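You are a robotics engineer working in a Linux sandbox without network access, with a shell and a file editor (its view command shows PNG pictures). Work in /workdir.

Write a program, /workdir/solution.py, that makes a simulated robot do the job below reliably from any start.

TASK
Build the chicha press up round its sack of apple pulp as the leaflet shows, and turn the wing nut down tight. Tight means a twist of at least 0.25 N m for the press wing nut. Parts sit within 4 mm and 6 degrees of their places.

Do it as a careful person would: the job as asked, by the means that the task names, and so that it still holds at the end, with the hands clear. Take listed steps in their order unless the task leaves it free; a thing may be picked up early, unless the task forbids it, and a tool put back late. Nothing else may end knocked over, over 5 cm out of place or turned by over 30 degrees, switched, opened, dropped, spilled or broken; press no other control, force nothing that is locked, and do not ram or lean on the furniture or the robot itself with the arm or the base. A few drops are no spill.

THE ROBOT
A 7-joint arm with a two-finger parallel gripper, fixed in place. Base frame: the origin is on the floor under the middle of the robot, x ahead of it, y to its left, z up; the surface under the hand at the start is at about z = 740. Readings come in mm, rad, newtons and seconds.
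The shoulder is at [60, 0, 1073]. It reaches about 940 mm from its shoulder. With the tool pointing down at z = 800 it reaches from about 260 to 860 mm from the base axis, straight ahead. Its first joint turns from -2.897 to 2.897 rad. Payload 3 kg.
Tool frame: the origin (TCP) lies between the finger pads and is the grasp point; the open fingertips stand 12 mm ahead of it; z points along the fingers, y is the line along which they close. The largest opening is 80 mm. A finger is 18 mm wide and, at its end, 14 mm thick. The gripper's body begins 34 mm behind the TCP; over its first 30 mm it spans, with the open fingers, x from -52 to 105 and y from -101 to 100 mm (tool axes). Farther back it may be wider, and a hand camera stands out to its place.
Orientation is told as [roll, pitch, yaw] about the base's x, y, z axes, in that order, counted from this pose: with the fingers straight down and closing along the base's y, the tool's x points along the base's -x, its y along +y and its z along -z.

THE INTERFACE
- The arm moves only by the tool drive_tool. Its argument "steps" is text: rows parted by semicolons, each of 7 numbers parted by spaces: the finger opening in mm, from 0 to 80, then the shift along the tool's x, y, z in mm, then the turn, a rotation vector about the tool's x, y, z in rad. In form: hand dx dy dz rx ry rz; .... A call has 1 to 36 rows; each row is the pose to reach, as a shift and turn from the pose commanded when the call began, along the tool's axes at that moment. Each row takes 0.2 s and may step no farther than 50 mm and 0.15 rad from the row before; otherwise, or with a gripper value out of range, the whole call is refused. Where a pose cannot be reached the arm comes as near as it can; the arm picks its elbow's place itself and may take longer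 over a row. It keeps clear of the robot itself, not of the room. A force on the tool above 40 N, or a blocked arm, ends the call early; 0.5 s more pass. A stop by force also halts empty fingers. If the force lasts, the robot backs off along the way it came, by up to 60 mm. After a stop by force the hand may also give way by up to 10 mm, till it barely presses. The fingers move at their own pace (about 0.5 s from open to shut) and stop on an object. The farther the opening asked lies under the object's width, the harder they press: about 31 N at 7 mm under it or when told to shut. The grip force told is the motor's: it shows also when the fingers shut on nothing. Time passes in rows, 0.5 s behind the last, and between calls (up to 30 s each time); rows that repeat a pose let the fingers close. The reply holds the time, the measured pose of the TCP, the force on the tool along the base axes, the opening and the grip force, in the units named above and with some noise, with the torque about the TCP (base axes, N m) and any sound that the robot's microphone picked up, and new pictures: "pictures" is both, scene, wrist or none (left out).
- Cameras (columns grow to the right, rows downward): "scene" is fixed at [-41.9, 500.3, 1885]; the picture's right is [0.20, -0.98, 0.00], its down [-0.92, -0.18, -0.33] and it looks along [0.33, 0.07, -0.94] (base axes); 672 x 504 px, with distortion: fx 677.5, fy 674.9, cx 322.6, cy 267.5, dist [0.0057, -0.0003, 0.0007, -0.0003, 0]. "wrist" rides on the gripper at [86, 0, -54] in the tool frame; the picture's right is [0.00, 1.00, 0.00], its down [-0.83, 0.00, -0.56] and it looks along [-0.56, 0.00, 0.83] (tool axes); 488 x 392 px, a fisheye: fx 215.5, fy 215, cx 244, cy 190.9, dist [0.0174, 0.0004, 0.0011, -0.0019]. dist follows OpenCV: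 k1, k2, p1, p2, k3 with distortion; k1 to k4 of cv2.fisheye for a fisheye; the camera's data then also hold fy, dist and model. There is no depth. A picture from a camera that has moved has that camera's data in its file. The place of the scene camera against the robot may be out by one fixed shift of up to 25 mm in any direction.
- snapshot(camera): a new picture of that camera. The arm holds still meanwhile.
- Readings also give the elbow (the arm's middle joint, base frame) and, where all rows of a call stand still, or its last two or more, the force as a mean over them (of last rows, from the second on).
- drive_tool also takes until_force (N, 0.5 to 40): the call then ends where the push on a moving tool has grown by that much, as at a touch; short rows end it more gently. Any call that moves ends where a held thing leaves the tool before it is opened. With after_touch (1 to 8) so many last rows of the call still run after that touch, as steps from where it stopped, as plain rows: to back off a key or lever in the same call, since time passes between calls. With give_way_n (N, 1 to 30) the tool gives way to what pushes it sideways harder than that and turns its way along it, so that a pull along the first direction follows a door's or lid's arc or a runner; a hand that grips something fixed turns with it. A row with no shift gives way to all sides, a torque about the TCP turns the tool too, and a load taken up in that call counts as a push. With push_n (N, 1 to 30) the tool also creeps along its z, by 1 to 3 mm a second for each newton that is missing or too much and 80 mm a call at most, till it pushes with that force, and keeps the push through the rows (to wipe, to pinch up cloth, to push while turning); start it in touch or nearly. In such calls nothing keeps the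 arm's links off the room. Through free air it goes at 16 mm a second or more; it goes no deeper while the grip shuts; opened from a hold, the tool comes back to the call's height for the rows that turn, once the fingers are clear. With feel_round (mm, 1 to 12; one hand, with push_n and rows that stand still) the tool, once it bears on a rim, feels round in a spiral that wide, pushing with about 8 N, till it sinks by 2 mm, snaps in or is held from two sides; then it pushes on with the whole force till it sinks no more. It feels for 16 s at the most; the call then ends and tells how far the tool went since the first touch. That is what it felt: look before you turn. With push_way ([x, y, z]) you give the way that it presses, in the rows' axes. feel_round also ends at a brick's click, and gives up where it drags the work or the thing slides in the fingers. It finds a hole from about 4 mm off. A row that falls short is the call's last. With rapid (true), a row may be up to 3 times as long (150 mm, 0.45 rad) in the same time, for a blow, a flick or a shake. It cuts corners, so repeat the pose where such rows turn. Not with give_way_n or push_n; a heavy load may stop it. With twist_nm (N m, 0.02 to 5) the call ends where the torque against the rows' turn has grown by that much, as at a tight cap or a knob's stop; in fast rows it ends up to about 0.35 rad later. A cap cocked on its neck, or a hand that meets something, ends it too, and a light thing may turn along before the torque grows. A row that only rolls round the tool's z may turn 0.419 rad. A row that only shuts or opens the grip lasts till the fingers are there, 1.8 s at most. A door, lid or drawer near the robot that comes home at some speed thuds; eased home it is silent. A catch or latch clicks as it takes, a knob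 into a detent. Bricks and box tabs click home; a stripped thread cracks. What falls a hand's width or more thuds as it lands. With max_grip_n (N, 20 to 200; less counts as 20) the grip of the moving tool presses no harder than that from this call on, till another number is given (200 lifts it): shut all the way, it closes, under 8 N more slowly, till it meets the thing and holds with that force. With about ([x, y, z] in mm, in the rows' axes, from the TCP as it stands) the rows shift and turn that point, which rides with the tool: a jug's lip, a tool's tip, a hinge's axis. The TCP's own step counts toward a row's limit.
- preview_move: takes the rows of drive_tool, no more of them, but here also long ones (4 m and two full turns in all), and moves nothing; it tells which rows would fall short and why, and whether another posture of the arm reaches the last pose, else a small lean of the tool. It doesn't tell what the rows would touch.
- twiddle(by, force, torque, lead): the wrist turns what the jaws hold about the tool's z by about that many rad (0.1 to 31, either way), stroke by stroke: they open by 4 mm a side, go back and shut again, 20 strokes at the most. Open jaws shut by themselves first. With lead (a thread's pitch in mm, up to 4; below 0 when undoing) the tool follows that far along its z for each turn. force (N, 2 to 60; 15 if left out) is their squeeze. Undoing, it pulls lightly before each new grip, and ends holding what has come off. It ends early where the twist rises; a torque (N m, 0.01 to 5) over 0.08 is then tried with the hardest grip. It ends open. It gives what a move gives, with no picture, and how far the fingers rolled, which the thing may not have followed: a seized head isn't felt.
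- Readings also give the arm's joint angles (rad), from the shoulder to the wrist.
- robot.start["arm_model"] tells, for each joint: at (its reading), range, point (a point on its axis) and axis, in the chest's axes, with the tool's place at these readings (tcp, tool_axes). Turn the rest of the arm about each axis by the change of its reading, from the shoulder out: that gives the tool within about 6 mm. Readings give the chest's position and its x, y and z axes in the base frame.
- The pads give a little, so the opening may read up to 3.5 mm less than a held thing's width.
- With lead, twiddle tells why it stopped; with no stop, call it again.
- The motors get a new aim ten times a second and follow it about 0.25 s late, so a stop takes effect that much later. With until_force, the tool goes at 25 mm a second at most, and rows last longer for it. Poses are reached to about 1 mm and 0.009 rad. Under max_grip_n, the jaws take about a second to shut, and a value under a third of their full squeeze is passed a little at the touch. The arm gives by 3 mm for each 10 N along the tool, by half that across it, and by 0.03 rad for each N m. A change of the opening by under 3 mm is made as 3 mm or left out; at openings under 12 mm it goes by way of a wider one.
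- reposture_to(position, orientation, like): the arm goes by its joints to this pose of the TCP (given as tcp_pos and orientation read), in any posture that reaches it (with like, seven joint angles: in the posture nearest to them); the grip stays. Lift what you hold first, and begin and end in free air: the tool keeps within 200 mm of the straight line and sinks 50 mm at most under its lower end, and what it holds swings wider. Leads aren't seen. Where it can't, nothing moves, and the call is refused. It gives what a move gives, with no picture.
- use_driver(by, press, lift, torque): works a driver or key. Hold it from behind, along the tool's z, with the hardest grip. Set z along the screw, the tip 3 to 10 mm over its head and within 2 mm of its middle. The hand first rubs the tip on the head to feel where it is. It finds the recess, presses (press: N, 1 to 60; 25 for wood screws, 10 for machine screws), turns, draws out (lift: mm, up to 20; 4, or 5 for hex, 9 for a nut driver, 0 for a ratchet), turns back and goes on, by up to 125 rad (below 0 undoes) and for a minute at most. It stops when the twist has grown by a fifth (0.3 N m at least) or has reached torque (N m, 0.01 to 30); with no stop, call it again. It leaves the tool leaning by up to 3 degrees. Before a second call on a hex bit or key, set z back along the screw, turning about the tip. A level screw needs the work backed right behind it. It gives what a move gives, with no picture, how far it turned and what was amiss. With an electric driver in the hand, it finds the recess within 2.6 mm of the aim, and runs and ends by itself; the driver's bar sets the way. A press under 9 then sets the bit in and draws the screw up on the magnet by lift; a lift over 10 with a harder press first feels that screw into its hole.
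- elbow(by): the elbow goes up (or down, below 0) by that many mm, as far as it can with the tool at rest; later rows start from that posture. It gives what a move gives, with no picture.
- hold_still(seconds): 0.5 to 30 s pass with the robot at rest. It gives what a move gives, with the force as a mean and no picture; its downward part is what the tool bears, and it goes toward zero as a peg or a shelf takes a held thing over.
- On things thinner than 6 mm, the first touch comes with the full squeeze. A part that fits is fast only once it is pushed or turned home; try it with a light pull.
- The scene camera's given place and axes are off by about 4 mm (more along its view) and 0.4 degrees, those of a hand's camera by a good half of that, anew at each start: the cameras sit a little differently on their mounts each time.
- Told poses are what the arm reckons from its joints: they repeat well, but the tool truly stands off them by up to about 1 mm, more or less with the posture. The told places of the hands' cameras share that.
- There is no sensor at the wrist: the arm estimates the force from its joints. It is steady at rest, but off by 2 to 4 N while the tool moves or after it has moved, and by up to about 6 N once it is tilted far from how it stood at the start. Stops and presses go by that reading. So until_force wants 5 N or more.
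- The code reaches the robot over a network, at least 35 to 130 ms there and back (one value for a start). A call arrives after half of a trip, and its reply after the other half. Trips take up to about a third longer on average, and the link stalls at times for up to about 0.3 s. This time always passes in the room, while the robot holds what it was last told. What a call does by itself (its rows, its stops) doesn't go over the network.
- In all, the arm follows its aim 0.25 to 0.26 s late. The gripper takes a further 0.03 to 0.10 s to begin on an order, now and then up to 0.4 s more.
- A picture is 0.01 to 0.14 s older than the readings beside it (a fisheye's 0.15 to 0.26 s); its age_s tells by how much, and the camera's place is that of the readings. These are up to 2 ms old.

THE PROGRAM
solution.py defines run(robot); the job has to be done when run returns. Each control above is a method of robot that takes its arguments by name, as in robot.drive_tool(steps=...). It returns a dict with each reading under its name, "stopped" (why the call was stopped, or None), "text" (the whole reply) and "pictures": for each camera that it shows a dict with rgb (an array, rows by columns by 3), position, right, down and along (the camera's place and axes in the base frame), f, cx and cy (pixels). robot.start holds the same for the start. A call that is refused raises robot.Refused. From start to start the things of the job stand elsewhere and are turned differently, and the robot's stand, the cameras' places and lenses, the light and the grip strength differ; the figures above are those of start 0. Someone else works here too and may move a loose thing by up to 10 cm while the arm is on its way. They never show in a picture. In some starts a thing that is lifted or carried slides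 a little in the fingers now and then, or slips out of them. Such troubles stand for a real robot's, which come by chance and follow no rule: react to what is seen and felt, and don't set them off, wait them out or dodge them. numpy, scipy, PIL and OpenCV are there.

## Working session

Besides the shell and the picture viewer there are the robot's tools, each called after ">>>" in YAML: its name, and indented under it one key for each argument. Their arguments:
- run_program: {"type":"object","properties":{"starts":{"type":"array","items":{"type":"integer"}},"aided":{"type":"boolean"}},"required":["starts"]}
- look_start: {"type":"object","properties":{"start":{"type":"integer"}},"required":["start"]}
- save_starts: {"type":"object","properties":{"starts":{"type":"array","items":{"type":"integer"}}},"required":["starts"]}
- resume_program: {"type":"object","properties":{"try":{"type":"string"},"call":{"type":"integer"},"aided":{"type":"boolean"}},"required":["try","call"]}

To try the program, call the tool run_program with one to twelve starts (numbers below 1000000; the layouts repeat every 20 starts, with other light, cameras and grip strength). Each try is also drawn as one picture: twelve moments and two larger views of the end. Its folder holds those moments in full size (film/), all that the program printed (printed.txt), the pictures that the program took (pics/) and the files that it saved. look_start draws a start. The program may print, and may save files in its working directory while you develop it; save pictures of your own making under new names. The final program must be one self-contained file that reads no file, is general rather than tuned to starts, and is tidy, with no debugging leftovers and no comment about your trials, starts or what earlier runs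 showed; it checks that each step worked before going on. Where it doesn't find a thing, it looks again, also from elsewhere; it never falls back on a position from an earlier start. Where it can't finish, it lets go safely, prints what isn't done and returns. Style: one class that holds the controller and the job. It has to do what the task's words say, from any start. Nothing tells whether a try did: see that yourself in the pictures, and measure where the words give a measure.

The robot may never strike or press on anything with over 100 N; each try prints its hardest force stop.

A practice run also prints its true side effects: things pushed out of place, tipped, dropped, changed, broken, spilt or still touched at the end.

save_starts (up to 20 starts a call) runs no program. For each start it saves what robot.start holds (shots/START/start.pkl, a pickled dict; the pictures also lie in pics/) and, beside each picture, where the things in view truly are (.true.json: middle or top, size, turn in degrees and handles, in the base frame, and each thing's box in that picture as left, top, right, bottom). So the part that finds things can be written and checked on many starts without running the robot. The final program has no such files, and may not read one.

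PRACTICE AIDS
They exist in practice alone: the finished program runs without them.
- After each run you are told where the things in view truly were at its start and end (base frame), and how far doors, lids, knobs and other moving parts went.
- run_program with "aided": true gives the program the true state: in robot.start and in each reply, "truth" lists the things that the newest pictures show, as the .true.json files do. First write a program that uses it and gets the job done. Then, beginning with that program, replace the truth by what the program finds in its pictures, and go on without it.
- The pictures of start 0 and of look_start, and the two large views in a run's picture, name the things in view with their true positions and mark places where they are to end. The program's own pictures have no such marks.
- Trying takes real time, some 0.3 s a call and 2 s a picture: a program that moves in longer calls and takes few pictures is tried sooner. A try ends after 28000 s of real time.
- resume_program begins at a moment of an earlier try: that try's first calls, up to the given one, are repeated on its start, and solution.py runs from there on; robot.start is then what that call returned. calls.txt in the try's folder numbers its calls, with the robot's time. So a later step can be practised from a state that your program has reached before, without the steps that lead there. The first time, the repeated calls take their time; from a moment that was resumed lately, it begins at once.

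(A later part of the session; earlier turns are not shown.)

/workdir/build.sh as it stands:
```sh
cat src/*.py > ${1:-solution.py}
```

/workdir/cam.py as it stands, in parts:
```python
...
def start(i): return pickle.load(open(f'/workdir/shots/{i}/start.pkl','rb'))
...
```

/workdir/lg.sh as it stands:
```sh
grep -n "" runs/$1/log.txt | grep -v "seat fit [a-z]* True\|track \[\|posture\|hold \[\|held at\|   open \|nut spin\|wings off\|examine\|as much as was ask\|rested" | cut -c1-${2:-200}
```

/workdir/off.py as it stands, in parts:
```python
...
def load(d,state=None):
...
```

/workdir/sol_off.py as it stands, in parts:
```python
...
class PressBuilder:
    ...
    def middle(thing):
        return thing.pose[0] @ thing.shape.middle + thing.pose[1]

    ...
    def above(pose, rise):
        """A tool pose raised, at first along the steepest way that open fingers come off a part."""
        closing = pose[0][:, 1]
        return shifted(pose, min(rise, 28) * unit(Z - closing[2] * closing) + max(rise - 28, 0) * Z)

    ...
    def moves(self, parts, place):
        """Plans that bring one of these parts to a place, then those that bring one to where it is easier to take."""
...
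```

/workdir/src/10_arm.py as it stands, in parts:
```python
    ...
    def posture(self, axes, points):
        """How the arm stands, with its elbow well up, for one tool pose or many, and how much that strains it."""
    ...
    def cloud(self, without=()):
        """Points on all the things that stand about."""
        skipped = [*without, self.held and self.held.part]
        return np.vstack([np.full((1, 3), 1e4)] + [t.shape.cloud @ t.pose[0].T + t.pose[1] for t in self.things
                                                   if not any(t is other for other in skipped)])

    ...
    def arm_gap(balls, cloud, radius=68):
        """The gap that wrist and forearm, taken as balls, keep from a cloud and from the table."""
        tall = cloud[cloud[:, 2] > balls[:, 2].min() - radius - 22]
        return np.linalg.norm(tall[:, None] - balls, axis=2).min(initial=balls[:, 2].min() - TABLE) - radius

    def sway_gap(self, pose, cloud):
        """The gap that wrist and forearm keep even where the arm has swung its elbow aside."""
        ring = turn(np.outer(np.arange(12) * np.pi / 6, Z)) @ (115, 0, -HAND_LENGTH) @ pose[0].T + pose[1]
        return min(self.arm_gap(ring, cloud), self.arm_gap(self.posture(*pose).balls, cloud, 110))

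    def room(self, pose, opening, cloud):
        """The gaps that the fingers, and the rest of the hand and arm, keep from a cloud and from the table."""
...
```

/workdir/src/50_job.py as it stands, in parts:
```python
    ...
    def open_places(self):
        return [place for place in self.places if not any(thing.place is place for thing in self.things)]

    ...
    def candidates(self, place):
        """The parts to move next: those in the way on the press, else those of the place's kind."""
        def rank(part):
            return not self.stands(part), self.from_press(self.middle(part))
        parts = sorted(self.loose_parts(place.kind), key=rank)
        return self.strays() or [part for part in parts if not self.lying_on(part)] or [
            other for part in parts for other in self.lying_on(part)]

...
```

```bash
cd /workdir && for s in 113 109 112; do echo "== $s"; bash lg.sh 028_start$s 170 | grep -v "  nut \|   put True\|seated, calls\|centre .* 1 off\|survey press\|-> press: open\|torque grew\|  !! \(put\|travel\|carry\)" | grep -v "PICK stave .*cost 5.[0-9] w32 open 45 tilt [0-9]*/[0-9]* drop 13"; done
```

```text
== 113
2:press [529.7 -29.5 740. ] -179.9 mount [-0.5  2.8 -0.5] call 33
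3: inspect [640.9  23.1 797.5] before: missing stave:1 | low [('stave', 0.48, array([641.,  23., 798.])), ('plate', 0.59, array([349.,  53., 756.])), ('plate', 0.59, arra
4:   -> missing stave:1 | low [('plate', 0.59, array([349.,  53., 756.])), ('plate', 0.59, array([ 449., -410.,  755.])), ('washer', 0.52, array([ 370., -129.,  746.]))] 
5:   UNKNOWN stave (array([ 360., -112.,  809.]), 'press frame', array([169.9,  82.1,  69. ]), -53.0, 0)
6: inspect [349.   52.7 755.5] before: missing stave:1 | low [('plate', 0.59, array([349.,  53., 756.])), ('plate', 0.59, array([ 449., -410.,  755.])), ('washer', 0.52, 
9:   -> missing stave:1 | low [('plate', 0.59, array([ 449., -410.,  755.])), ('washer', 0.52, array([ 370., -129.,  746.])), ('stave', 0.68, array([381., 102., 749.]))] 
10:   UNKNOWN stave (array([ 360., -112.,  809.]), 'press frame', array([169.9,  82.1,  69. ]), -53.0, 0)
11: inspect [ 449.3 -409.9  755.5] before: missing stave:1 | low [('plate', 0.59, array([ 449., -410.,  755.])), ('washer', 0.52, array([ 370., -129.,  746.])), ('stave',
16:   -> missing stave:1 | low [('washer', 0.52, array([ 370., -129.,  746.])), ('stave', 0.68, array([381., 102., 749.]))] call 58
17:   UNKNOWN stave (array([ 360., -112.,  809.]), 'press frame', array([169.9,  82.1,  69. ]), -53.0, 0)
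18: inspect [ 369.6 -129.   746. ] before: missing stave:1 | low [('washer', 0.52, array([ 370., -129.,  746.])), ('stave', 0.68, array([381., 102., 749.]))]
23:   -> missing  | low [('stave', 0.68, array([381., 102., 749.])), ('stave', 0.79, array([ 360., -112.,  809.]))] call 66
24:scanned, missing  | low [('stave', 0.68, array([381., 102., 749.])), ('stave', 0.79, array([ 360., -112.,  809.]))] call 66 cpu 74
25:PICK stave [639.6  19.7 797.5]  cost 0.2 w32 open 45 tilt 8/8 drop 0 call 66 t 185.1 cpu 76
74:PICK stave [297.8 -41.  797.5]  cost 7.1 w32 open 45 tilt 30/30 drop 11 call 145 t 342.8 cpu 95
121:PICK stave [ 496.8 -224.7  745.5] park cost 5.5 w32 open 45 tilt 0/0 drop 0 call 221 t 479.3 cpu 110
126:     call 230 drive_tool stopped in row 14: the held thing left the tool; the commanded pose is ['heard: thud'] F [-0.2, -0.6, -0.9]
129:RECOVER held True 0.0 at [ 495.4 -202.7  895.4] call 230
130: inspect [ 495.4 -202.7  770. ] before: missing stave:1 | low [('stave', 0.68, array([381., 102., 749.]))]
132:   -> missing  | low [('stave', 0.68, array([381., 102., 749.]))] call 240
133:PICK stave [381.2 101.7 749.2] park cost 15.7 w32 open 45 tilt 46/45 drop 0 call 240 t 519.3 cpu 123
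137:  !! pick the fingers did not close on the stave | call 248
138:RECOVER held False 44.7 at [338.7 124.1 779.4] call 248
139: inspect [338.7 124.1 770. ] before: missing  | low [('stave', 0.68, array([382., 103., 756.]))]
140:   -> missing  | low [] call 259
141:PICK stave [383.8 104.1 756. ] park cost 2.0 w11 open 24 tilt 0/0 drop 0 call 259 t 572.2 cpu 131
150:PICK stave [ 509.7 -329.5  756. ]  cost 9.1 w11 open 24 tilt 30/60 drop 7 call 274 t 605.3 cpu 132
162:SHOVE stave [ 560.9 -158.3  745.5] [-29.   -7.6   0. ] tilt 30 cost 4.5 call 295 cpu 146
165: inspect [ 532.6 -166.1  745.5] before: missing stave:1 | low []
170:   -> missing  | low [] call 311
171:PICK block [ 561.6 -235.6  762.5] park cost 0.0 w22 open 35 tilt 0/0 drop 0 call 311 t 697.0 cpu 161
177:     call 320 drive_tool stopped in row 14: the held thing left the tool; the commanded pose is [] F [-0.2, -1.0, 0.7]
180:RECOVER held True 0.0 at [ 561.3 -234.1  816.4] call 320
183: inspect [ 561.3 -234.1  770. ] before: missing block:1 | low []
185:   -> missing  | low [] call 331
188:SHOVE stave [ 556.9 -158.2  745.5] [28.9 -8.2  0. ] tilt 33 cost 1.1 call 333 cpu 191
190: inspect [ 587.6 -167.2  745.5] before: missing stave:1 | low []
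191:   -> missing  | low [] call 348
192:PICK stave [ 569.4 -163.9  745.5]  cost 19.5 w32 open 45 tilt 45/45 drop 15 call 348 t 825.5 cpu 195
203:PICK hoop [ 618.1 -438.5  749.5]  cost 5.9 w18 open 31 tilt 40/40 drop 1 call 368 t 872.5 cpu 200
217:PICK plate [ 449.2 -410.2  755.5]  cost 4.4 w18 open 31 tilt 4/4 drop 0 call 396 t 927.0 cpu 205
236:PICK plate [349.   52.5 755.5] park cost 4.0 w18 open 31 tilt 10/10 drop 0 call 425 t 980.0 cpu 210
246:PICK plate [ 469.7 -389.5  755.5]  cost 4.4 w18 open 31 tilt 4/4 drop 0 call 440 t 1015.0 cpu 215
270:PICK block [ 651.5 -122.6  762.5]  cost 0.1 w22 open 35 tilt 0/0 drop 0 call 467 t 1068.6 cpu 218
294:   SHIFT block 496
297:   shifted 503
306:   centre block 2 off [-0.3 -0.4  0. ] 0.0 deg call 513  true [(' hoop', array([  1.6, -20.1, -12.5]), -28.0, 0), ('block', array([ 0.6, -0.1, -0.5]), 90.0, 0)]
307:   centre plate 2 off [0.3 0.4 0. ] -1.1 deg call 513  true [('plate', array([-0. , -0.8, -1.5]), 90.0, 0)]
308:   centre hoop 2 off [0.3 0.8 0. ] -1.8 deg call 513  true [(' hoop', array([ 0.9, -0.3,  0.5]), -28.0, 0), ('block', array([-0.1, 19.7, 12.5]), 90.0, 0)]
309:   centre plate 2 off [-0.4  0.4  0. ] 0.0 deg call 513  true [('plate', array([ 1.7, -1. , -0.5]), -90.0, 0)]
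314:PICK block [ 554.9 -266.4  751. ] park cost 4.9 w45 open 58 tilt 45/45 drop 0 call 515 t 1156.5 cpu 224
324:PICK block [ 529.7 -329.5  782. ]  cost 6.1 w22 open 35 tilt 45/45 drop 0 call 534 t 1192.8 cpu 226
327:     call 542 drive_tool stopped in row 5: the held thing left the tool; the commanded pose is  [] F [-0.7, -0.7, -2.1]
328:  !! pick the block did not get through (stopped in row 5: the held thing left the tool; the commanded pose is now the measured one) | call 542
329:RECOVER held True 0.0 at [ 545.3 -341.9  875.4] call 542
330:     call 543 drive_tool stopped in row 2: the held thing left the tool; the commanded pose is  [] F [-0.2, -1.7, -0.9]
331: inspect [ 545.3 -341.9  770. ] before: missing block:1 | low []
332:   -> missing  | low [] call 551
335:PICK block [ 567.2 -261.3  751. ] park cost 4.9 w45 open 58 tilt 45/45 drop 0 call 553 t 1235.0 cpu 232
345:PICK block [ 529.7 -329.5  782. ]  cost 6.1 w22 open 35 tilt 45/45 drop 0 call 572 t 1269.8 cpu 233
370:PICK washer [ 368.8 -128.6  746. ]  cost 0.4 w56 open 69 tilt 0/0 drop 0 call 602 t 1323.8 cpu 238
372:  !! track the washer is not where it was | call 607
373:  !! pick the washer is not where it was | call 607
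374:RECOVER held False 68.9 at [ 371.  -127.4  783.2] call 607
375: inspect [ 371.  -127.4  770. ] before: missing washer:1 | low []
377:   -> missing  | low [('washer', 0.86, array([400., -42., 748.]))] call 617
380:PICK washer [400.3 -41.7 748. ]  cost 9.6 w56 open 69 tilt 21/20 drop 0 call 619 t 1367.7 cpu 251
385:  !! pick the fingers met something on their way to the washer | call 625
386:RECOVER held False 68.9 at [395.6 -43.4 761.9] call 625
400: inspect [395.6 -43.4 770. ] before: missing  | low [('washer', 0.86, array([400., -42., 748.]))]
401:   -> missing  | low [] call 645
402:SHOVE washer [400.1 -41.8 746. ] [-45.5 100.1   0. ] tilt 35 cost 8.1 call 645 cpu 301
406: inspect [355.2  59.4 746. ] before: missing washer:1 | low []
407:   -> missing  | low [] call 661
408:PICK washer [389.6 -15.2 746. ]  cost 6.2 w56 open 69 tilt 20/20 drop 0 call 661 t 1502.2 cpu 308
412:   way out [ 0. 30.  0.]
421:PICK nut [ 390.5 -253.1  754. ]  cost 0.0 w36 open 49 tilt 0/0 drop 0 call 677 t 1540.3 cpu 311
489:TIGHT 813 1836.6
495:   seat fit nut False [-0.2  0.2 -0.1] [ 0.5  0.2 -0.6] edges 0.38  true [('asher', array([  0.3,  -0.5, -22. ]), 81.0, 0)]
499:END 824 1856.2 cpu 321
== 109
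7:press [ 319.6 -529.8  740. ] 90.1 mount [-0.3  2.4 -1.2] call 33
8: inspect [ 376.9 -399.3  762.9] before: missing stave:1 | low []
9:   -> missing  | low [('stave', 0.78, array([ 353., -404.,  786.]))] call 42
10:scanned, missing  | low [('stave', 0.78, array([ 353., -404.,  786.]))] call 42 cpu 46
11:PICK stave [ 442.5 -456.   797.5]  cost 1.1 w32 open 45 tilt 8/8 drop 0 call 42 t 113.8 cpu 47
80:PICK stave [ 639.9 -681.7  797.5]  cost 9.5 w11 open 24 tilt 45/45 drop 7 call 160 t 348.4 cpu 73
100:PICK stave [ 690.6 -568.6  797.5]  cost 7.5 w32 open 45 tilt 30/30 drop 11 call 194 t 418.8 cpu 77
113:PICK stave [ 353.4 -404.   785.5] park cost 6.0 w11 open 24 tilt 43/0 drop 0 call 213 t 453.0 cpu 90
125:     call 236 drive_tool stopped in row 4: the held thing left the tool; the commanded pose is  [] F [-0.3, -0.1, -3.5]
126:  !! pick the stave did not get through (stopped in row 4: the held thing left the tool; the commanded pose is now the measured one) | call 236
127:RECOVER held True 0.0 at [  -1.1 -487.9  888.1] call 236
128: inspect [  -1.1 -487.9  770. ] before: missing stave:1 | low []
130:   -> missing  | low [] call 246
131:PICK stave [  -0.3 -489.8  797.5]  cost 6.1 w32 open 45 tilt 22/22 drop 13 call 246 t 529.9 cpu 102
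143:PICK stave [ 409.2 -377.6  745.5] park cost 15.0 w32 open 45 tilt 30/60 drop 0 call 264 t 566.3 cpu 107
149:     call 276 drive_tool stopped in row 10: the held thing left the tool; the commanded pose is [] F [-1.1, -2.5, -0.9]
152:RECOVER held True 0.0 at [ -11.2 -488.2  857.4] call 276
155: inspect [ -11.2 -488.2  770. ] before: missing stave:1 | low []
157:   -> missing  | low [] call 287
170:PICK hoop [-136.2 -607.8  749.5]  cost 5.8 w18 open 31 tilt 40/40 drop 1 call 304 t 658.1 cpu 118
184:PICK plate [ 199.8 -380.6  755.5]  cost 4.4 w18 open 31 tilt 4/4 drop 0 call 332 t 713.4 cpu 121
186:  !! track the plate is not where it was | call 337
187:  !! pick the plate is not where it was | call 337
188:RECOVER held False 31.6 at [ 200.2 -383.4  804.3] call 337
189: inspect [ 200.2 -383.4  770. ] before: missing plate:1 | low []
190:   -> missing  | low [] call 346
191:PICK plate [  93.6 -587.3  755.5]  cost 4.4 w18 open 31 tilt 4/4 drop 0 call 346 t 747.2 cpu 128
211:PICK plate [ 298.5 -382.9  755.5] park cost 3.9 w18 open 31 tilt 10/10 drop 0 call 378 t 817.5 cpu 135
214:     call 383 drive_tool stopped in row 3: the force on the tool passed its limit at 40 N (the  [] F [-0.7, -1.6, -1.4]
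215:  !! pick the fingers met something on their way to the plate | call 383
216:RECOVER held False 30.7 at [ 298.7 -383.6  798.4] call 383
225: inspect [ 298.7 -383.6  770. ] before: missing  | low []
230:   -> missing  | low [] call 402
233:PICK plate [ 298.7 -383.1  755.5] park cost 6.1 w18 open 31 tilt 20/20 drop 0 call 404 t 875.4 cpu 141
236:   way out [21.2 21.2  0. ]
244:PICK plate [  19.6 -509.8  755.5]  cost 4.4 w18 open 31 tilt 4/4 drop 0 call 418 t 906.4 cpu 145
273:PICK block [ 185.3 -697.1  762.5]  cost 0.0 w22 open 35 tilt 0/0 drop 0 call 446 t 960.2 cpu 151
295:SHOVE block [ 300.6 -688.3  762.5] [-108.7   16.9    0. ] tilt 28 cost 3.2 call 474 cpu 187
298:  !! shove the fingers met something beside the block | call 478
299:RECOVER held False 0.0 at [ 372.8 -706.7  776.5] call 478
300: inspect [ 372.8 -706.7  770. ] before: missing  | low []
302:   -> missing  | low [] call 488
305:SHOVE block [ 300.  -688.6  762.5] [-108.7   16.8    0. ] tilt 22 cost 2.7 call 490 cpu 219
307: inspect [ 191.8 -672.2  762.5] before: missing block:1 | low []
309:   -> missing  | low [] call 506
310:PICK block [ 208.6 -653.3  762.5]  cost 0.5 w22 open 35 tilt 0/0 drop 0 call 506 t 1155.8 cpu 224
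335:   SHIFT block 536
337:   shifted 542
340:   centre block 2 off [0. 1. 0.] -0.3 deg call 552  true [('block', array([ 0.4, -0.2, -0.5]), 0.0, 0)]
341:   centre plate 2 off [ 0.2 -0.7  0. ] -0.9 deg call 552  true [('plate', array([ 0.3,  0.5, -1.5]), 0.0, 0)]
342:   centre hoop 2 off [-0.3  0.2  0. ] -0.6 deg call 552  true [(' hoop', array([-0.4, -0.4,  0.5]), 130.0, 0), ('block', array([-21.4,  -0.4,  12.5]), 0.0, 0), ('bloc
343:   centre plate 2 off [ 0.1 -0.3  0. ] 0.1 deg call 552  true [('plate', array([ 0.1, -0.8, -1.5]), -180.0, 0)]
344:   centre block 2 off [-0.4 -0.1  0. ] 0.4 deg call 552  true [(' hoop', array([ 20.8,  -0. , -12.5]), 130.0, 0), ('block', array([-0.2, -0. , -0.5]), 0.0, 0)]
347:PICK washer [  20.2 -370.9  746. ]  cost 0.4 w56 open 69 tilt 0/0 drop 0 call 552 t 1243.4 cpu 230
362:PICK nut [-157.8 -433.1  754. ]  cost 0.0 w36 open 49 tilt 0/0 drop 0 call 573 t 1289.3 cpu 232
443:TIGHT 724 1618.2
450:   seat fit nut False [ 0.2 -0.1 -0.1] [0.4 0.2 0.3] edges 0.38  true [('asher', array([ -0.6,   0.8, -21.7]), -130.0, 0)]
454:END 735 1638.2 cpu 243
== 112
3:press [395.1 424.8 740. ] -134.8 mount [-2.3  0.7 -1.6] call 33
4: inspect [232.4 453.8 797.5] before: missing  | low [('stave', 0.58, array([232., 454., 798.])), ('plate', 0.59, array([396., 254., 755.])), ('plate', 0.52, array([604.
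5:   -> missing  | low [('plate', 0.59, array([396., 254., 755.])), ('plate', 0.52, array([604.,  30., 755.]))] call 42
6: inspect [396.5 254.4 755.5] before: missing  | low [('plate', 0.59, array([396., 254., 755.])), ('plate', 0.52, array([604.,  30., 755.]))]
7:   -> missing  | low [('plate', 0.52, array([604.,  30., 755.]))] call 50
8: inspect [603.7  30.1 755.5] before: missing  | low [('plate', 0.52, array([604.,  30., 755.]))]
9:   -> missing  | low [] call 58
10:scanned, missing  | low [] call 58 cpu 38
11:PICK stave [337.4 552.7 797.5]  cost 0.2 w32 open 45 tilt 8/8 drop 0 call 58 t 143.3 cpu 38
41:     call 108 drive_tool stopped in row 9: the held thing left the tool; the commanded pose is  ['heard: thud'] F [-0.1, -0.8, 1.3]
44:RECOVER held True 0.0 at [229.7 453.3 932.2] call 108
50: inspect [229.7 453.3 770. ] before: missing  | low [('stave', 0.68, array([253., 541., 773.]))]
51:   -> missing  | low [('stave', 0.68, array([253., 541., 773.]))] call 127
133:PICK stave [252.6 541.  772.8]  cost 10.9 w32 open 45 tilt 46/45 drop 12 call 259 t 523.0 cpu 95
149:PICK hoop [722.1 220.9 749.5]  cost 5.9 w18 open 31 tilt 40/40 drop 1 call 282 t 563.7 cpu 100
163:PICK plate [395.9 254.8 755.5]  cost 8.2 w18 open 31 tilt 20/20 drop 0 call 310 t 617.8 cpu 105
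181:PICK plate [602.9  31.3 755.5]  cost 4.4 w18 open 31 tilt 4/4 drop 0 call 345 t 687.9 cpu 109
201:PICK block [565.2 451.2 762.5]  cost 0.5 w22 open 35 tilt 15/15 drop 0 call 374 t 740.5 cpu 115
222:SHOVE block [484.5 346.3 762.5] [98.1 49.7  0. ] tilt 47 cost 5.0 call 404 cpu 157
225: inspect [582.7 394.6 762.5] before: missing block:1 | low []
227:   -> missing  | low [] call 420
230:SHOVE block [490.1 353.  762.5] [ -30.5 -105.7    0. ] tilt 32 cost 0.3 call 422 cpu 195
233:  !! shove the fingers met something beside the block | call 425
234:RECOVER held False 0.0 at [528.7 464.5 782.2] call 425
246: inspect [528.7 464.5 770. ] before: missing  | low []
248:   -> missing  | low [] call 444
251:SHOVE block [492.5 352.9 762.5] [ -30.9 -105.6    0. ] tilt 32 cost 0.3 call 446 cpu 237
253: inspect [461.3 247.4 762.5] before: missing block:1 | low []
254:   -> missing  | low [] call 460
255:PICK block [446.7 268.1 762.5]  cost 2.7 w22 open 35 tilt 15/15 drop 0 call 460 t 1025.4 cpu 244
277:   SHIFT block 490
279:   shifted 496
280:   centre block 2 off [ 0.3 -0.6  0. ] 0.2 deg call 506  true [('block', array([ 0.5, -1. , -0.5]), -45.0, 0)]
281:   centre plate 2 off [ 0.2 -0.1  0. ] -0.9 deg call 506  true [('plate', array([ 0.3, -0.8, -1.5]), 135.0, 0)]
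282:   centre plate 2 off [-0.   0.2  0. ] -0.1 deg call 506  true [('plate', array([ 1.3, -0.9, -1.5]), -45.0, 0)]
283:   centre hoop 2 off [-0.  -1.8  0. ] -0.6 deg call 506  true [(' hoop', array([ 0.9, -1. ,  0.5]), -30.0, 0), ('block', array([-14.1,  15. ,  12.5]), -45.0, 0), ('bl
284:   centre block 2 off [0.1 0.5 0. ] 0.1 deg call 506  true [(' hoop', array([-14.1,  11.5, -12.5]), -30.0, 0), ('block', array([ 0.9, -0.5, -0.5]), 135.0, 0)]
287:PICK washer [453.9 134.4 746. ]  cost 0.4 w56 open 69 tilt 0/0 drop 0 call 506 t 1118.1 cpu 252
298:PICK nut [554.9 208.3 754. ]  cost 0.0 w36 open 49 tilt 0/0 drop 0 call 522 t 1145.8 cpu 253
370:TIGHT 662 1453.2
372:   seat fit nut False [-0.1 -0.2 -0.3] [-0.3  0.2 -0.1] edges 0.39  true [('asher', array([  1.9,  -1.8, -21.8]), 41.0, 0)]
376:END 673 1472.5 cpu 264
```

```bash
cd /workdir && grep -n "passed its limit" runs/02[4-8]*/log.txt | grep -v '!!' | cut -c1-120; sed -n 175,190p runs/028_start88/log.txt | cut -c1-200;  sed -n 244,252p runs/028_start114/log.txt | cut -c1-200; grep -B6 -A3 "passed its limit" runs/028_start116/log.txt | cut -c1-200; sed -n 320,331p runs/028_start88/calls.txt; sed -n '/^    plate = (pinches/,/^    washer/p' src/00_head.py
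```

```text
runs/024_start48/log.txt:286:     call 497 drive_tool stopped in row 3: the force on the tool passed its limit at 40 N (
runs/024_start50/log.txt:226:     call 376 drive_tool stopped in row 10: the force on the tool passed its limit at 40 N 
runs/024_start51/log.txt:248:     call 407 drive_tool stopped in row 1: the force on the tool passed its limit at 40 N (
runs/025_start55/log.txt:190:     call 361 drive_tool stopped in row 7: the force on the tool passed its limit at 40 N (
runs/025_start55/log.txt:239:     call 459 drive_tool stopped in row 1: the force on the tool passed its limit at 40 N (
runs/025_start59/log.txt:163:     call 295 drive_tool stopped in row 1: the force on the tool passed its limit at 40 N (
runs/025_start59/log.txt:216:     call 372 drive_tool stopped in row 10: the force on the tool passed its limit at 40 N 
runs/027_start64/log.txt:132:     call 267 drive_tool stopped in row 1: the force on the tool passed its limit at 40 N (
runs/027_start90/log.txt:242:     call 393 drive_tool stopped in row 1: the force on the tool passed its limit at 40 N (
runs/028_start109/log.txt:214:     call 383 drive_tool stopped in row 3: the force on the tool passed its limit at 40 N 
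runs/028_start114/log.txt:148:     call 275 drive_tool stopped in row 6: the force on the tool passed its limit at 40 N 
runs/028_start114/log.txt:164:     call 279 drive_tool stopped in row 7: the force on the tool passed its limit at 40 N 
runs/028_start114/log.txt:247:     call 372 drive_tool stopped in row 1: the force on the tool passed its limit at 40 N 
runs/028_start116/log.txt:165:     call 288 drive_tool stopped in row 1: the force on the tool passed its limit at 40 N 
runs/028_start88/log.txt:179:     call 327 drive_tool stopped in row 1: the force on the tool passed its limit at 40 N (
PICK plate [571.  111.3 755.5]  cost 4.4 w18 open 31 tilt 4/4 drop 0 call 320 t 638.6 cpu 88
   (posture) [ 0.6  0.1 -0.6 -0.   0.3  0.  -0.2] 321
   track [0.4 0.7 0. ] [ 0.  -0.  -0.1] rate 0.72  true [('plate', array([-0.5, -0.9, -0.5]), -55.0, 0)]
   track [ 0.2 -0.   0. ] [-0.  0.  0.] rate 0.75  true [('plate', array([-0.7, -0.9, -0.5]), -55.0, 0)]
     call 327 drive_tool stopped in row 1: the force on the tool passed its limit at 40 N (the  [] F [-2.6, -0.4, 2.4]
   hold [ 1.  -0.1 -0.3] [ 0.1  0.1 -0.2] rate 0.73 call 329  true [('plate', array([-0.4, -0. , -1.5]), -55.0, 0)]
   held at 17.1 joints [ 0.8  0.5 -0.6  2.2  0.4  0.6 -0.7]
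     call 330 drive_tool stopped in row 8: the held thing left the tool; the commanded pose is  [] F [0.1, -0.4, -0.8]
  !! travel the arm did not get to its goal (stopped in row 8: the held thing left the tool; the commanded pose is now the measured one) | call 330
  !! put the arm did not get to its goal (stopped in row 8: the held thing left the tool; the commanded pose is now the measured one) | call 330
RECOVER held True 0.0 at [556.7 279.3 848.9] call 330
 inspect [556.7 279.3 770. ] before: missing plate:1 | low []
   (posture) [ 0.8  0.1 -0.8 -0.   0.5  0.1 -0.3] 333
   -> missing  | low [] call 340
PICK plate [555.2 226.7 755.5]  cost 4.4 w18 open 31 tilt 4/4 drop 0 call 340 t 679.0 cpu 93
   track [ 0.6 -0.   0. ] [-0.  -0.  -0.1] rate 0.76  true [('plate', array([-0.8,  0.4, -0.5]), -65.0, 0)]
PICK plate [732.5 -62.5 755.5]  cost 4.4 w18 open 31 tilt 4/4 drop 0 call 363 t 751.1 cpu 140
   track [0.  1.2 0. ] [-0. -0.  0.] rate 0.75  true [('plate', array([ 0.5, -1.7, -0.5]), -27.0, 0)]
   track [0.4 0.5 0. ] [ 0.   0.  -0.1] rate 0.73  true [('plate', array([ 0.1, -2.1, -0.5]), -27.0, 0)]
     call 372 drive_tool stopped in row 1: the force on the tool passed its limit at 40 N (the  [] F [1.7, 1.7, -0.9]
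   hold [-0.3 -0.1 -0.1] [-0.1  1.2 -0.3] rate 0.70 call 374  true [('plate', array([ 0.4, -0.6, -1.4]), -27.0, 0)]
   held at 17.0 joints [ 0.1  0.7 -0.1  1.7  0.   0.8 -1.2]
   hold [ 0.  -0.   0.1] [-0.  -0.2 -0. ] rate 0.71 call 376  true [('plate', array([-0.1, -1.3, -1.5]), -45.0, 1)]
   hold [ 0.   0.  -0.1] [0.1 0.1 0.1] rate 0.74 call 378  true [('plate', array([ 0.6, -1. , -1.3]), -45.0, 1)]
   open 23 at [559.3 375.7 902.1] F [1.4, 1.1, 6.3] call 379
   seated, calls 11  true [(' hoop', array([-1.3,  0.6,  0.5]), 64.0, 0)]
PICK plate [373.5 -97.1 755.5]  cost 4.4 w18 open 31 tilt 4/4 drop 0 call 279 t 590.7 cpu 98
   (posture) [-0.6 -0.   0.6 -0.   0.2  0.  -0.2] 283
   track [ 0.1 -0.   0. ] [-0.  -0.  -0.2] rate 0.76  true [('plate', array([-0.5,  0.1, -0.5]), 170.0, 0)]
   track [ 0.1 -0.7  0. ] [-0.  -0.  -0.4] rate 0.69  true [('plate', array([-0.4,  0.7, -0.5]), 170.0, 0)]
     call 287 drive_tool stopped in row 7: the force on the tool changed by as much as was aske [] F [-0.1, -1.3, 2.1]
     call 288 drive_tool stopped in row 1: the force on the tool passed its limit at 40 N (the  [] F [0.8, -2.4, 0.4]
   hold [-0.   0.1 -0.3] [-0.3 -0.1  0.5] rate 0.78 call 290  true [('plate', array([ 0.2,  1. , -1.2]), 169.0, 0)]
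   held at 17.2 joints [-1.  -0.   0.7  2.9  0.3  0.3  1.2]
   (posture) [-1.  -0.2  1.  -0.   0.4  0.  -0.3] 293
320 638.9 s snapshot
321 646.1 s drive_tool
322 646.2 s snapshot
323 649.3 s drive_tool
324 649.4 s snapshot
325 651.4 s drive_tool
326 652.4 s drive_tool
327 653.3 s drive_tool
328 654.8 s drive_tool
329 654.9 s snapshot
330 657.3 s drive_tool
331 659.5 s drive_tool
    plate = (pinches(29 * Y + 27 * Z, X, Z, 18, (7, 4), (*slight, 4, -4), centred, (8.3, 8.9, 10, 11.2, 12.2), (1, -1))
             + pinches(29.2 * Y + 18 * Z, Y, Z, 14, (40, 5), slight, [(x, 0) for x in both_ways(25)], (8, 11), (1, -1))
             + awkward(46 * Y + 6 * Z, Z, Y, 12, (20, 9), steep, centred, (5, 11)))
    for side in (1, -1):
        plate += awkward((32 * side, 11, 6), Z, -Y, 12, (22, 10.5), wide, [(-9 * side, 0), (14 * side, 0)], (4, 12))
        for up in (Z, -Z):
            plate += awkward((18 * side, 27.7, 6), Y, up, 54, (9, 6), steep, centred, (2, 9))
    hoop = (pinches(68.5 * X + 9.5 * Z, X, Z, 18, (9, 9.5), both_ways(15, 30, 40, 45, 50, 55), centred, (4, 6, 8, 10), (1, -1))
            + awkward(75 * X + 8 * Z, X, -Z, 5, (9, 8), steep, centred, (6, 10))
            + awkward(70 * X + 9.5 * Z, Z, X, 19, (12, 7.5), steep, centred, (0, 7)))
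    washer = (pinches(0, X, Z, 56, (9, 6), both_ways(10, 20), centred, (8.2, 9.5, 11))
```

```bash
cd /workdir && for p in 024_start48:286 024_start50:226 024_start51:248 025_start55:190 025_start55:239 025_start59:163 025_start59:216 027_start64:132 027_start90:242; do d=${p%:*}; n=${p#*:}; echo "== $p"; sed -n "$((n-4)),$((n+5))p" runs/$d/log.txt | cut -c1-130; done; export OMP_NUM_THREADS=1 OPENBLAS_NUM_THREADS=1; cat > t56.py <<'E'
from off import *
b=load('028_start109','0378'); pl=b.open_places()[0]; print(pl.kind); pl.limit=18
p=next(b.moves(b.candidates(pl),pl)); x=p.part; cloud=b.cloud([x])
print(b.middle(x),p.cost,p.start.tool[1],p.start.tool[0], b.press.pose[1])
for r in (80,60,40,28,14,0):
    q=b.above(p.start.tool,r); print(r,b.room(q,31,cloud),b.arm_gap(b.posture(*q).balls,cloud),b.sway_gap(q,cloud),b.posture(*q).joints)
E
python t56.py; sed -n 209,216p runs/028_start109/log.txt | cut -c1-200
```

```text
== 024_start48:286
   track [0.5 0.6 0. ] [-0.  -0.   0.7] rate 0.46  true [('asher', array([-0.8, -0.4, -0. ]), -82.0, 0)]
     call 496 drive_tool stopped in row 4: the held thing left the tool; the commanded pose is  [] F [0.4, -2.2, 0.4]
  !! pick the washer did not get through (stopped in row 4: the held thing left the tool; the commanded pose is now the measured o
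RECOVER held True 24.2 at [297.8 396.2 807.3] call 496
     call 497 drive_tool stopped in row 3: the force on the tool passed its limit at 40 N (the  [] F [0.3, 2.2, -5.8]
   (posture) [-0.7  0.1  0.7 -0.  -0.2  0.   0.2] 498
   (posture) [-0.8  0.1  0.9 -0.  -0.3  0.   0.2] 500
   (posture) [-1.1  0.3  1.2 -0.  -0.6  0.1  0.4] 502
   (posture) [-1.2  0.6  1.4 -0.1 -0.9  0.3  0.5] 504
   examine washer score 0.00 misfit 0.62 known False seated False 505
== 024_start50:226
   track [-0.4  0.1  0. ] [0. 0. 0.] rate 0.65  true [('g nut', array([2.4, 0.6, 0. ]), 169.0, 0)]
   hold [ 0.8  0.4 -1.9] [-0.3 -1.3  0.1] rate 0.73 call 372  true [('g nut', array([ 1.3,  0.5, -2.6]), 169.0, 0)]
   held at 35.8 joints [-0.1  0.1 -0.2  2.9  0.1  0.2 -3.3]
   hold [0. 0. 0.] [ 0.4  0.2 -0.1] rate 0.73 call 374  true []
     call 376 drive_tool stopped in row 10: the force on the tool passed its limit at 40 N (the [] F [0.3, -0.7, -2.1]
  nut spin 2.20 False call 377 t 715.3 z 232.6 yaw -0.436 q7 0.99 F [-0.3, -1.4, 2.5] T [-0.01, 0.27, 0.02] w 35.8
   open 41 at [481.4 268.7 972.6] F [-0.3, -1.4, 2.5] call 377
   put True call 379  true []
   seat fit nut True [-0.6  0.1  0. ] [-0.7 -1.5  0. ] edges 0.71 
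   seated, calls 1  true []
== 024_start51:248
  wings off 0.00 z 218.0 -> 218.7 yaw 1.641
  nut spin 3.16 False call 400 t 804.4 z 236.2 yaw -1.511 q7 0.97 F [3.8, -0.8, 5.5] T [-0.33, -0.15, 0.06] w 36.0
   open 50 at [ 565.1 -255.1  976.2] F [3.8, -0.8, 5.5] call 400
  wings off 0.01 z 218.0 -> 216.6 yaw -1.505
     call 407 drive_tool stopped in row 1: the force on the tool passed its limit at 40 N (the  [] F [-0.8, 0.1, 2.1]
     call 408 drive_tool stopped in row 2: the held thing left the tool; the commanded pose is  [] F [-1.8, -1.9, 1.4]
  nut spin 3.17 True call 408 t 818.5 z 234.6 yaw 1.627 q7 -2.14 F [-1.8, -1.9, 1.4] T [-0.02, -0.27, 0.1] w 36.0
   open 50 at [ 565.2 -254.   974.6] F [-1.8, -1.9, 1.4] call 408
  wings off 0.00 z 216.6 -> 216.7 yaw -1.509
  nut spin 3.17 False call 416 t 832.6 z 234.0 yaw -1.532 q7 0.98 F [9.5, -1.9, 4.6] T [-0.27, 0.11, 0.06] w 36.0
== 025_start55:190
   hoop off [-1.4 -0.2  0. ] call 356  true [(' hoop', array([ 0.2, -0.3, -0.5]), -15.0, 0)]
PICK plate [364.8 162.9 755.5]  cost 4.4 w18 open 31 tilt 4/4 drop 0 call 356 t 732.1 cpu 92
   track [-1.3 -0.5  0. ] [-0.  -0.   0.2] rate 0.72  true [('plate', array([ 0.5, -0.3, -0.5]), 118.0, 0)]
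   track [-0.3 -0.1  0. ] [ 0.   0.  -0.1] rate 0.74  true [('plate', array([ 0.8, -0.3, -0.5]), 118.0, 0)]
     call 361 drive_tool stopped in row 7: the force on the tool passed its limit at 40 N (the  [] F [-3.1, 0.5, 1.1]
   hold [0.2 0.  2.1] [-0.3 -1.7 -0.1] rate 0.78 call 364  true [('plate', array([ 0.5,  0.4, -0.6]), 118.0, 2)]
   held at 17.4 joints [ 0.7  0.  -0.2  2.9  0.   0.1 -3.1]
     call 365 drive_tool stopped in row 8: the held thing left the tool; the commanded pose is  ['heard: thud, thud'] F [-2.5, -1.
  !! travel the arm did not get to its goal (stopped in row 8: the held thing left the tool; the commanded pose is now the measure
  !! put the arm did not get to its goal (stopped in row 8: the held thing left the tool; the commanded pose is now the measured o
== 025_start55:239
   put True call 453  true [('plate', array([ 1.8,  0.4, -0.5]), -125.0, 0)]
PICK plate [540.2  20.6 755.5]  cost 4.4 w18 open 31 tilt 4/4 drop 0 call 453 t 958.3 cpu 127
   track [2.5 0.  0. ] [ 0.   0.  -0.4] rate 0.75  true [('plate', array([-0.6,  0.5, -0.5]), -125.0, 0)]
   track [-0.  -0.2  0. ] [ 0.   0.  -0.1] rate 0.74  true [('plate', array([-0.5,  0.8, -0.5]), -125.0, 0)]
     call 459 drive_tool stopped in row 1: the force on the tool passed its limit at 40 N (the  [] F [-0.8, -0.4, 4.7]
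   hold [-0.5  0.1  1.7] [-0.1  1.  -0. ] rate 0.76 call 461  true [('plate', array([ 0. ,  0.5, -0.6]), -125.0, 0)]
   held at 17.4 joints [ 0.2  0.3 -0.2  2.4  0.2  0.5  0.5]
   hold [-0.  -0.1  0.1] [-0.   0.2 -0. ] rate 0.71 call 463  true [('plate', array([-0. ,  0.2, -1.6]), -90.0, 1)]
   hold [-0. -0.  0.] [-0.1  0.2 -0. ] rate 0.76 call 465  true [('plate', array([-0.1, -0.1, -1.1]), -90.0, 1)]
     call 466 drive_tool stopped in row 24: the force on the tool changed by as much as was ask [] F [-1.6, 0.6, 1.5]
== 025_start59:163
   seated, calls 1  true [('plate', array([ 0.2,  1. , -0.5]), 45.0, 0)]
PICK plate [  85.6 -500.   755.5]  cost 4.4 w18 open 31 tilt 4/4 drop 0 call 287 t 587.2 cpu 83
   track [-0.2 -0.6  0. ] [-0.   0.  -0.1] rate 0.78  true [('plate', array([ 0.6,  1.6, -0.5]), 170.0, 0)]
   track [-0.1 -0.6  0. ] [-0.  0. -0.] rate 0.76  true [('plate', array([ 0.7,  2.2, -0.5]), 170.0, 0)]
     call 295 drive_tool stopped in row 1: the force on the tool passed its limit at 40 N (the  [] F [0.3, -0.9, -0.7]
   hold [ 0.2 -0.1 -0. ] [-0.   1.3 -0. ] rate 0.82 call 297  true [('plate', array([-0.5,  0.5, -1.7]), 169.0, 0)]
   held at 17.4 joints [-1.   0.4 -0.5  2.3  0.4  0.6 -0. ]
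   hold [0.1 0.  0. ] [ 0.1 -0.2  0.1] rate 0.76 call 299  true [('plate', array([-0.9,  0.8, -1. ]), -135.0, 2)]
   hold [ 0.   0.1 -0.1] [ 0.  -0.1  0. ] rate 0.76 call 301  true [('plate', array([-0.4,  0.1, -1.5]), -135.0, 1)]
     call 302 drive_tool stopped in row 24: the force on the tool changed by as much as was ask [] F [-1.7, -1.6, 0.1]
== 025_start59:216
   track [0.2 0.1 0. ] [-0. -0. -0.] rate 0.68  true []
   hold [ 0.1  0.  -2. ] [-0.3 -0.6 -0. ] rate 0.77 call 368  true []
   held at 35.8 joints [-0.6  0.3 -0.5  2.5  0.4  0.3 -1.8]
   hold [ 0.1 -0.1 -0.1] [-0.   0.3 -0.2] rate 0.73 call 370  true []
     call 372 drive_tool stopped in row 10: the force on the tool passed its limit at 40 N (the [] F [-0.7, 0.3, -2.0]
  nut spin 2.22 False call 373 t 753.3 z 232.5 yaw -1.555 q7 1.02 F [-1.1, 3.0, 1.9] T [-0.11, 0.24, 0.09] w 35.8
   open 41 at [ 495.  -255.   972.5] F [-1.1, 3.0, 1.9] call 373
   put True call 375  true []
 survey press 376
   examine [] 386
== 027_start64:132
PICK plate [385.3 150.8 755.5]  cost 4.4 w18 open 31 tilt 4/4 drop 0 call 259 t 514.0 cpu 72
   track [ 0.2 -0.5  0. ] [ 0.  -0.  -0.5] rate 0.81  true [('plate', array([-0.3, -0.1, -0.5]), -116.0, 0)]
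   track [ 0.1 -0.1  0. ] [-0.   0.   0.1] rate 0.81  true [('plate', array([-0.5,  0. , -0.5]), -116.0, 0)]
     call 266 drive_tool stopped in row 7: the force on the tool changed by as much as was aske [] F [3.5, -0.2, 0.7]
     call 267 drive_tool stopped in row 1: the force on the tool passed its limit at 40 N (the  [] F [1.4, 1.7, 0.8]
   hold [-0.7  0.  -0.4] [-0.3  1.2 -0. ] rate 0.79 call 269  true [('plate', array([-0.6,  0.4, -0.7]), -117.0, 0)]
   held at 17.2 joints [0.2 0.1 0.2 2.8 0.1 0.3 0.8]
   hold [-0.2 -0.   0.1] [ 0.   0.4 -0. ] rate 0.69 call 273  true [('plate', array([ 0.3,  0.1, -1. ]), 90.0, 1)]
   hold [ 0.   0.1 -0.1] [0.1 0.1 0.1] rate 0.78 call 275  true [('plate', array([ 1.2, -0.7, -0.3]), 90.0, 1)]
     call 276 drive_tool stopped in row 24: the force on the tool changed by as much as was ask [] F [2.4, 1.2, 0.7]
== 027_start90:242
PICK plate [355.2  34.3 755.5]  cost 8.7 w18 open 31 tilt 20/20 drop 0 call 386 t 814.9 cpu 122
   (posture) [-0.6 -0.1  0.7  0.   0.3 -0.1 -0.2] 388
   track [0.  1.5 0. ] [-0.  -0.   0.2] rate 0.73  true [('plate', array([-0.2, -0.8, -0.5]), 6.0, 0)]
   track [-0.   0.2  0. ] [-0.  -0.   0.1] rate 0.71  true [('plate', array([-0.1, -1. , -0.5]), 6.0, 0)]
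     call 393 drive_tool stopped in row 1: the force on the tool passed its limit at 40 N (the  [] F [-1.1, 0.6, 0.7]
   hold [ 0.   0.  -0.4] [-0.   0.7  0. ] rate 0.77 call 395  true [('plate', array([ 0.4, -0.7, -1. ]), 6.0, 0)]
   held at 17.3 joints [-0.5 -0.1  0.7  3.  -0.8  0.4 -0.7]
   hold [-0.1  0.  -0. ] [-0.2  0.9 -0.1] rate 0.83 call 397  true [('plate', array([ 1.5, -0.1, -1.1]), 90.0, 1)]
   hold [ 0.3  0.1 -0.3] [ 0.1 -0.2  0. ] rate 0.80 call 399  true [('plate', array([ 1.5,  0.7, -1.2]), 90.0, 1)]
     call 402 drive_tool stopped in row 24: the force on the tool changed by as much as was ask [] F [-1.4, -1.3, 3.4]
plate
[ 298.49 -382.89  755.5 ] 3.883342387914183 [ 298.44 -382.16  776.85] [[ 0.05  1.   -0.01]
 [ 0.98 -0.05 -0.17]
 [-0.17  0.   -0.98]] [ 319.63 -529.85  740.  ]
80 (np.float64(25.0), np.float64(25.0)) 196.54234262989212 61.50319067376955 [-1.    0.12  0.    2.65 -0.18  0.23  0.8 ]
60 (np.float64(25.0), np.float64(25.0)) 191.19534662557618 44.89005041863794 [-1.    0.18  0.    2.64 -0.17  0.18  0.8 ]
40 (np.float64(14.1353448393421), np.float64(25.0)) 187.30727443728256 29.556396880771075 [-1.    0.25  0.    2.62 -0.16  0.12  0.8 ]
28 (np.float64(2.317651802632806), np.float64(25.0)) 135.2024213747177 21.24742475646042 [-1.    0.29  0.    2.61 -0.16  0.09  0.8 ]
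14 (np.float64(0.9535825143905559), np.float64(25.0)) 129.400424827318 12.735765240380616 [-1.    0.33  0.    2.59 -0.15  0.05  0.8 ]
0 (np.float64(2.3846569955727315), np.float64(21.043034744552443)) 124.44383957579791 5.914983267640807 [-1.    0.38  0.    2.57 -0.14  0.02  0.8 ]
   -> press: open 5 missing  | low [] call 378
   seated, calls 11  true [('plate', array([ 0.5, -0.1, -0.5]), 0.0, 0)]
PICK plate [ 298.5 -382.9  755.5] park cost 3.9 w18 open 31 tilt 10/10 drop 0 call 378 t 817.5 cpu 135
   track [-0.2 -1.4  0. ] [0.  0.  0.8] rate 0.73  true [('plate', array([ 0.4,  1.3, -0.5]), 178.0, 0)]
   track [ 0.1 -0.3  0. ] [-0. -0. -0.] rate 0.72  true [('plate', array([ 0.3,  1.6, -0.5]), 178.0, 0)]
     call 383 drive_tool stopped in row 3: the force on the tool passed its limit at 40 N (the  [] F [-0.7, -1.6, -1.4]
  !! pick the fingers met something on their way to the plate | call 383
RECOVER held False 30.7 at [ 298.7 -383.6  798.4] call 383
```

```bash
cd /workdir && sed -n '/def fit_mount/,$p' src/20_vision.py; sed -n 1,14p src/30_search.py; awk 'length>120 {print FILENAME":"FNR": "length}' src/*.py | wc -l; python -m pyflakes --version; python -m pycodestyle --version; python -m pylint --version
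```

```text
    def fit_mount(self, views):
        """Fits the hand camera's place on its mount to the fingers and the press; tells how well both then match."""
        press, prior = self.press, np.r_[0.01, 0.01, 10, (0.5 / MOUNT) ** 2]
        for reach in (8, 6, 5, 4, 3, 3, 2, 2, 1.5):
            self.aim(views)
            equations = []
            for view in views:
                rows, offsets, weights = self.edge_equations(view, self.finger_edges(view), reach, press.pose[1])
                equations += [(rows * (np.arange(12) > 5), offsets, weights),
                              self.edge_equations(view, self.visible_edges(view, press), reach, press.pose[1])]
            rows, offsets, weights = map(np.concatenate, zip(*equations))
            step = solve(np.delete(rows, [2, 3, 4], 1), offsets, weights, reach, prior, np.r_[0, 0, 0, self.mount])
            press.pose = turn(step[2] * Z) @ press.pose[0], press.pose[1] + (*step[:2], 0)
            self.mount = self.mount + step[3:]
        self.aim(views)
        fingers = np.mean([self.edge_match(view, *self.finger_edges(view)[1:3]) for view in views])
        return fingers + self.match(press, views).edges

    def calibrate(self, views):
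        """Keeps the best of many fits of the mount."""
        near = [view for view in views if np.linalg.norm(view.position - self.press.pose[1]) < 450]
        first, tries = self.press.pose, []
        for k in range(12):
            self.mount, self.press.pose = self.random.normal(size=6) * MOUNT * min(k / 4, 1), first
            tries.append((self.fit_mount(near), k, self.mount, self.press.pose))
        self.mount, self.press.pose = max(tries)[2:]
        for view in views:
            self.update_view(view)

    def thing(self, kind, pose):
        return Record(kind=kind, shape=self.shapes[kind], pose=pose, place=None, doubtful=True, score=1.0)

    def balance_white(self, views, centre):
        """Takes the table's colour as neutral."""
        points = self.grid(centre, 250, 10) + TABLE * Z
        tints = np.vstack([self.tints(v)[self.pixel_index(v, self.project(v, points))][
            v.blind[self.pixel_index(v, self.project(v, points))] == 0] for v in views])
        self.white = np.median(tints[tints.sum(1) < np.percentile(tints.sum(1), 20) + 0.12], 0)
        for view in views:
            self.update_view(view)

    @staticmethod
    def grid(centre, radius, step):
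        """Points at height zero that cover a disc."""
        ticks = np.arange(-(radius // step), radius // step + 1) * step
        offsets = np.array([(x, y, 0.0) for x in ticks for y in ticks if x * x + y * y <= radius * radius])
        return offsets + np.array([centre[0], centre[1], 0.0])

    # ------------------------------------------------------------------ finding things

    def spot_press(self, views, cells):
        """The likeliest of these places for the red pan with its sack, and how well it fits."""
        cells = cells[self.colour_share(views, cells + SACK_TOP * Z, WOOD) > 0.3]
        if not len(cells):
            return 0.0, None
        ring = turn(np.outer(np.arange(16) * np.pi / 8, Z)) @ X
        pan, sack, beyond = (self.colour_share(views, cells[:, None] + radius * ring + height * Z, colour).mean(1)
                             for radius, height, colour in ((92, 62, RED), (36, SACK_TOP, WOOD), (118, 68, RED)))
        scores = (pan - beyond) * sack
        return scores.max(), cells[scores > scores.max() - 0.03].mean(0)

    def find_press(self, views, guess):
35
python3.13: No module named pyflakes
python3.13: No module named pycodestyle
python3.13: No module named pylint
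```

```bash
cd /workdir && awk 'length>120 {print FILENAME":"FNR": "$0}' src/*.py | sed 's#src/##'
```

```text
00_head.py:247:              solid((-9, 22, 23), (9, 36.4, 31)), solid((-40, 22, 23), (-33, 36.4, 31)), solid((33, 22, 23), (40, 36.4, 31))]
00_head.py:252:         leaflet=shape([solid((-1, -210, 0), (0, 210, 297), axes=turn(-np.pi / 6 * Y), at=(0, 0, 6))], None, 14, 2 * np.pi,
00_head.py:304:     hoop = (pinches(68.5 * X + 9.5 * Z, X, Z, 18, (9, 9.5), both_ways(15, 30, 40, 45, 50, 55), centred, (4, 6, 8, 10), (1, -1))
10_arm.py:21:         self.set_tool((Rotation.from_euler('xyz', reply['orientation']).as_matrix() @ DOWN, np.array(reply['tcp_pos'], float)))
10_arm.py:106:         joints = [np.arctan2(wrist[..., 1], wrist[..., 0]), lift, 0 * lift, np.arccos(fore[..., 2]) - lift, twist, bend, roll]
10_arm.py:108:         table = np.concatenate([np.stack([strain + strain_at_roll, reach, *joints], -1), wrist + self.shoulder, side, fore], -1)
10_arm.py:112:         balls = np.stack([wrist, wrist + 75 * side, wrist + 65 * side - 90 * fore, wrist - 130 * fore, wrist - 230 * fore], -2)
10_arm.py:163:             gap = min(gap, (form.cloud @ axes[2]).min() + origin[2] - TABLE, self.clearance(form, (axes, origin), cloud))
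10_arm.py:201:         """Paths up and across, and then down to a pose, with room to spare. A held part is turned first and kept low."""
10_arm.py:225:         joints, pose = self.posture(*self.tool).joints, dict(position=self.reply['tcp_pos'], orientation=self.reply['orientation'])
10_arm.py:239:         if stopped or np.linalg.norm(self.tool[1] - goal[1]) > 8 or np.linalg.norm(turn_vector(self.tool[0] @ goal[0].T)) > 0.08:
20_vision.py:157:                 shown *= np.linalg.norm(points - view.position, axis=-1) < view.depth[self.pixel_index(view, pixels)] + 8
20_vision.py:213:         slope = np.stack([((self.project(view, points + 0.1 * e) - pixels) * normals).sum(1) for e in (X, Y, Z)], 1) * 10
30_search.py:73:             half = normals[:, ::-1] * [-1, 1] * 5 * view.focal[0] / np.linalg.norm(points - view.position, axis=1)[:, None]
30_search.py:89:                 vote[batch] = picture[index] * (np.linalg.norm(points[batch] - view.position, axis=1) < view.depth[index] + 2)
30_search.py:107:         anchors, edges = self.random.choice(anchors, count), self.random.choice(form.edges[form.edges[:, 12] == 0], count)
30_search.py:144:                 noise[:, -8:] = 0.2 * noise[:, -8:] + (lengthwise * axes[best][:, None, None, :, form.long_axis]).reshape(-1, 8, 6)
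30_search.py:156:             if other is not thing and np.linalg.norm(other.pose[1] - thing.pose[1]) < other.shape.size + thing.shape.size:
30_search.py:158:                 inside |= np.min([gap_to(s, local) for s in other.shape.solids], 0) < (1 if other.kind == thing.kind else -2)
30_search.py:209:         gap = min(self.clearance(thing.shape, thing.pose, self.cloud([thing])), self.points_on(thing)[:, 2].min() - TABLE)
40_plan.py:12:                     [(50, 42), (3, 40), (0, 28)], 18, (0, *np.arange(7, 16, 1.2))) for k in (-2, -3, -4, 5, 4, -1, 0, 1, 2, 3)),
40_plan.py:109:                     starts[k] = self.best_stance(part, pick, k, everything, (26, 18) if levelling else (13, 7), (0,), 2 * AWKWARD)
40_plan.py:136:                 local = (self.points_on(other)[:, None] - np.outer(np.arange(8, 60, 6), Z) - part.pose[1]) @ part.pose[0]
40_plan.py:137:                 if min(gap_to(s, local).min() for s in part.shape.solids) < -1.4 and self.middle(other)[2] > self.middle(part)[2]:
40_plan.py:142:         """How good points on the table are for taking a part there: in easy reach, and clear of tall things and nooks."""
40_plan.py:166:         return [(axes, np.r_[(spot - axes @ part.shape.middle)[:2], TABLE - (part.shape.cloud @ axes[2]).min()]) for axes in turns]
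40_plan.py:218:         """Shifts by which a part can slide, a short one and the best one each way; those that free it most come first."""
45_survey.py:5:         """A tool pose with a point in the camera's view, at this height above the table or as near it as there is room."""
45_survey.py:27:         return self.visit([self.vantage(point, spin, height) for spin in (spins if self.joints[6] > -0.8 else spins[::-1])])
45_survey.py:52:         spots = [(-120, 230), (-120, 430), (130, 430), (150, 230), (190, 0), (150, -230), (130, -430), (-120, -430), (-120, -230)]
45_survey.py:94:         points = np.vstack([np.zeros((0, 3))] + [self.loose_colour(views, colour, self.press.pose[1], 600, (8, 20, 40), 8)
50_job.py:156:         self.drive([self.above(self.tool, 28), self.above(self.tool, np.clip(TABLE + LOOKOUT - self.tool[1][2], 28, 110))], 14)
50_job.py:215:         return next((place for place in self.open_places() if place.kind == part.kind and self.misfit(part, place) < 0.8), None)
50_job.py:218:         """Settles by close views which parts sit in their places and what else lies on the press; centres the former."""
50_job.py:474:             print('The wing nut is tight.', f'Not in place: {", ".join(amiss)}.' if amiss else 'All parts are in place.')
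```

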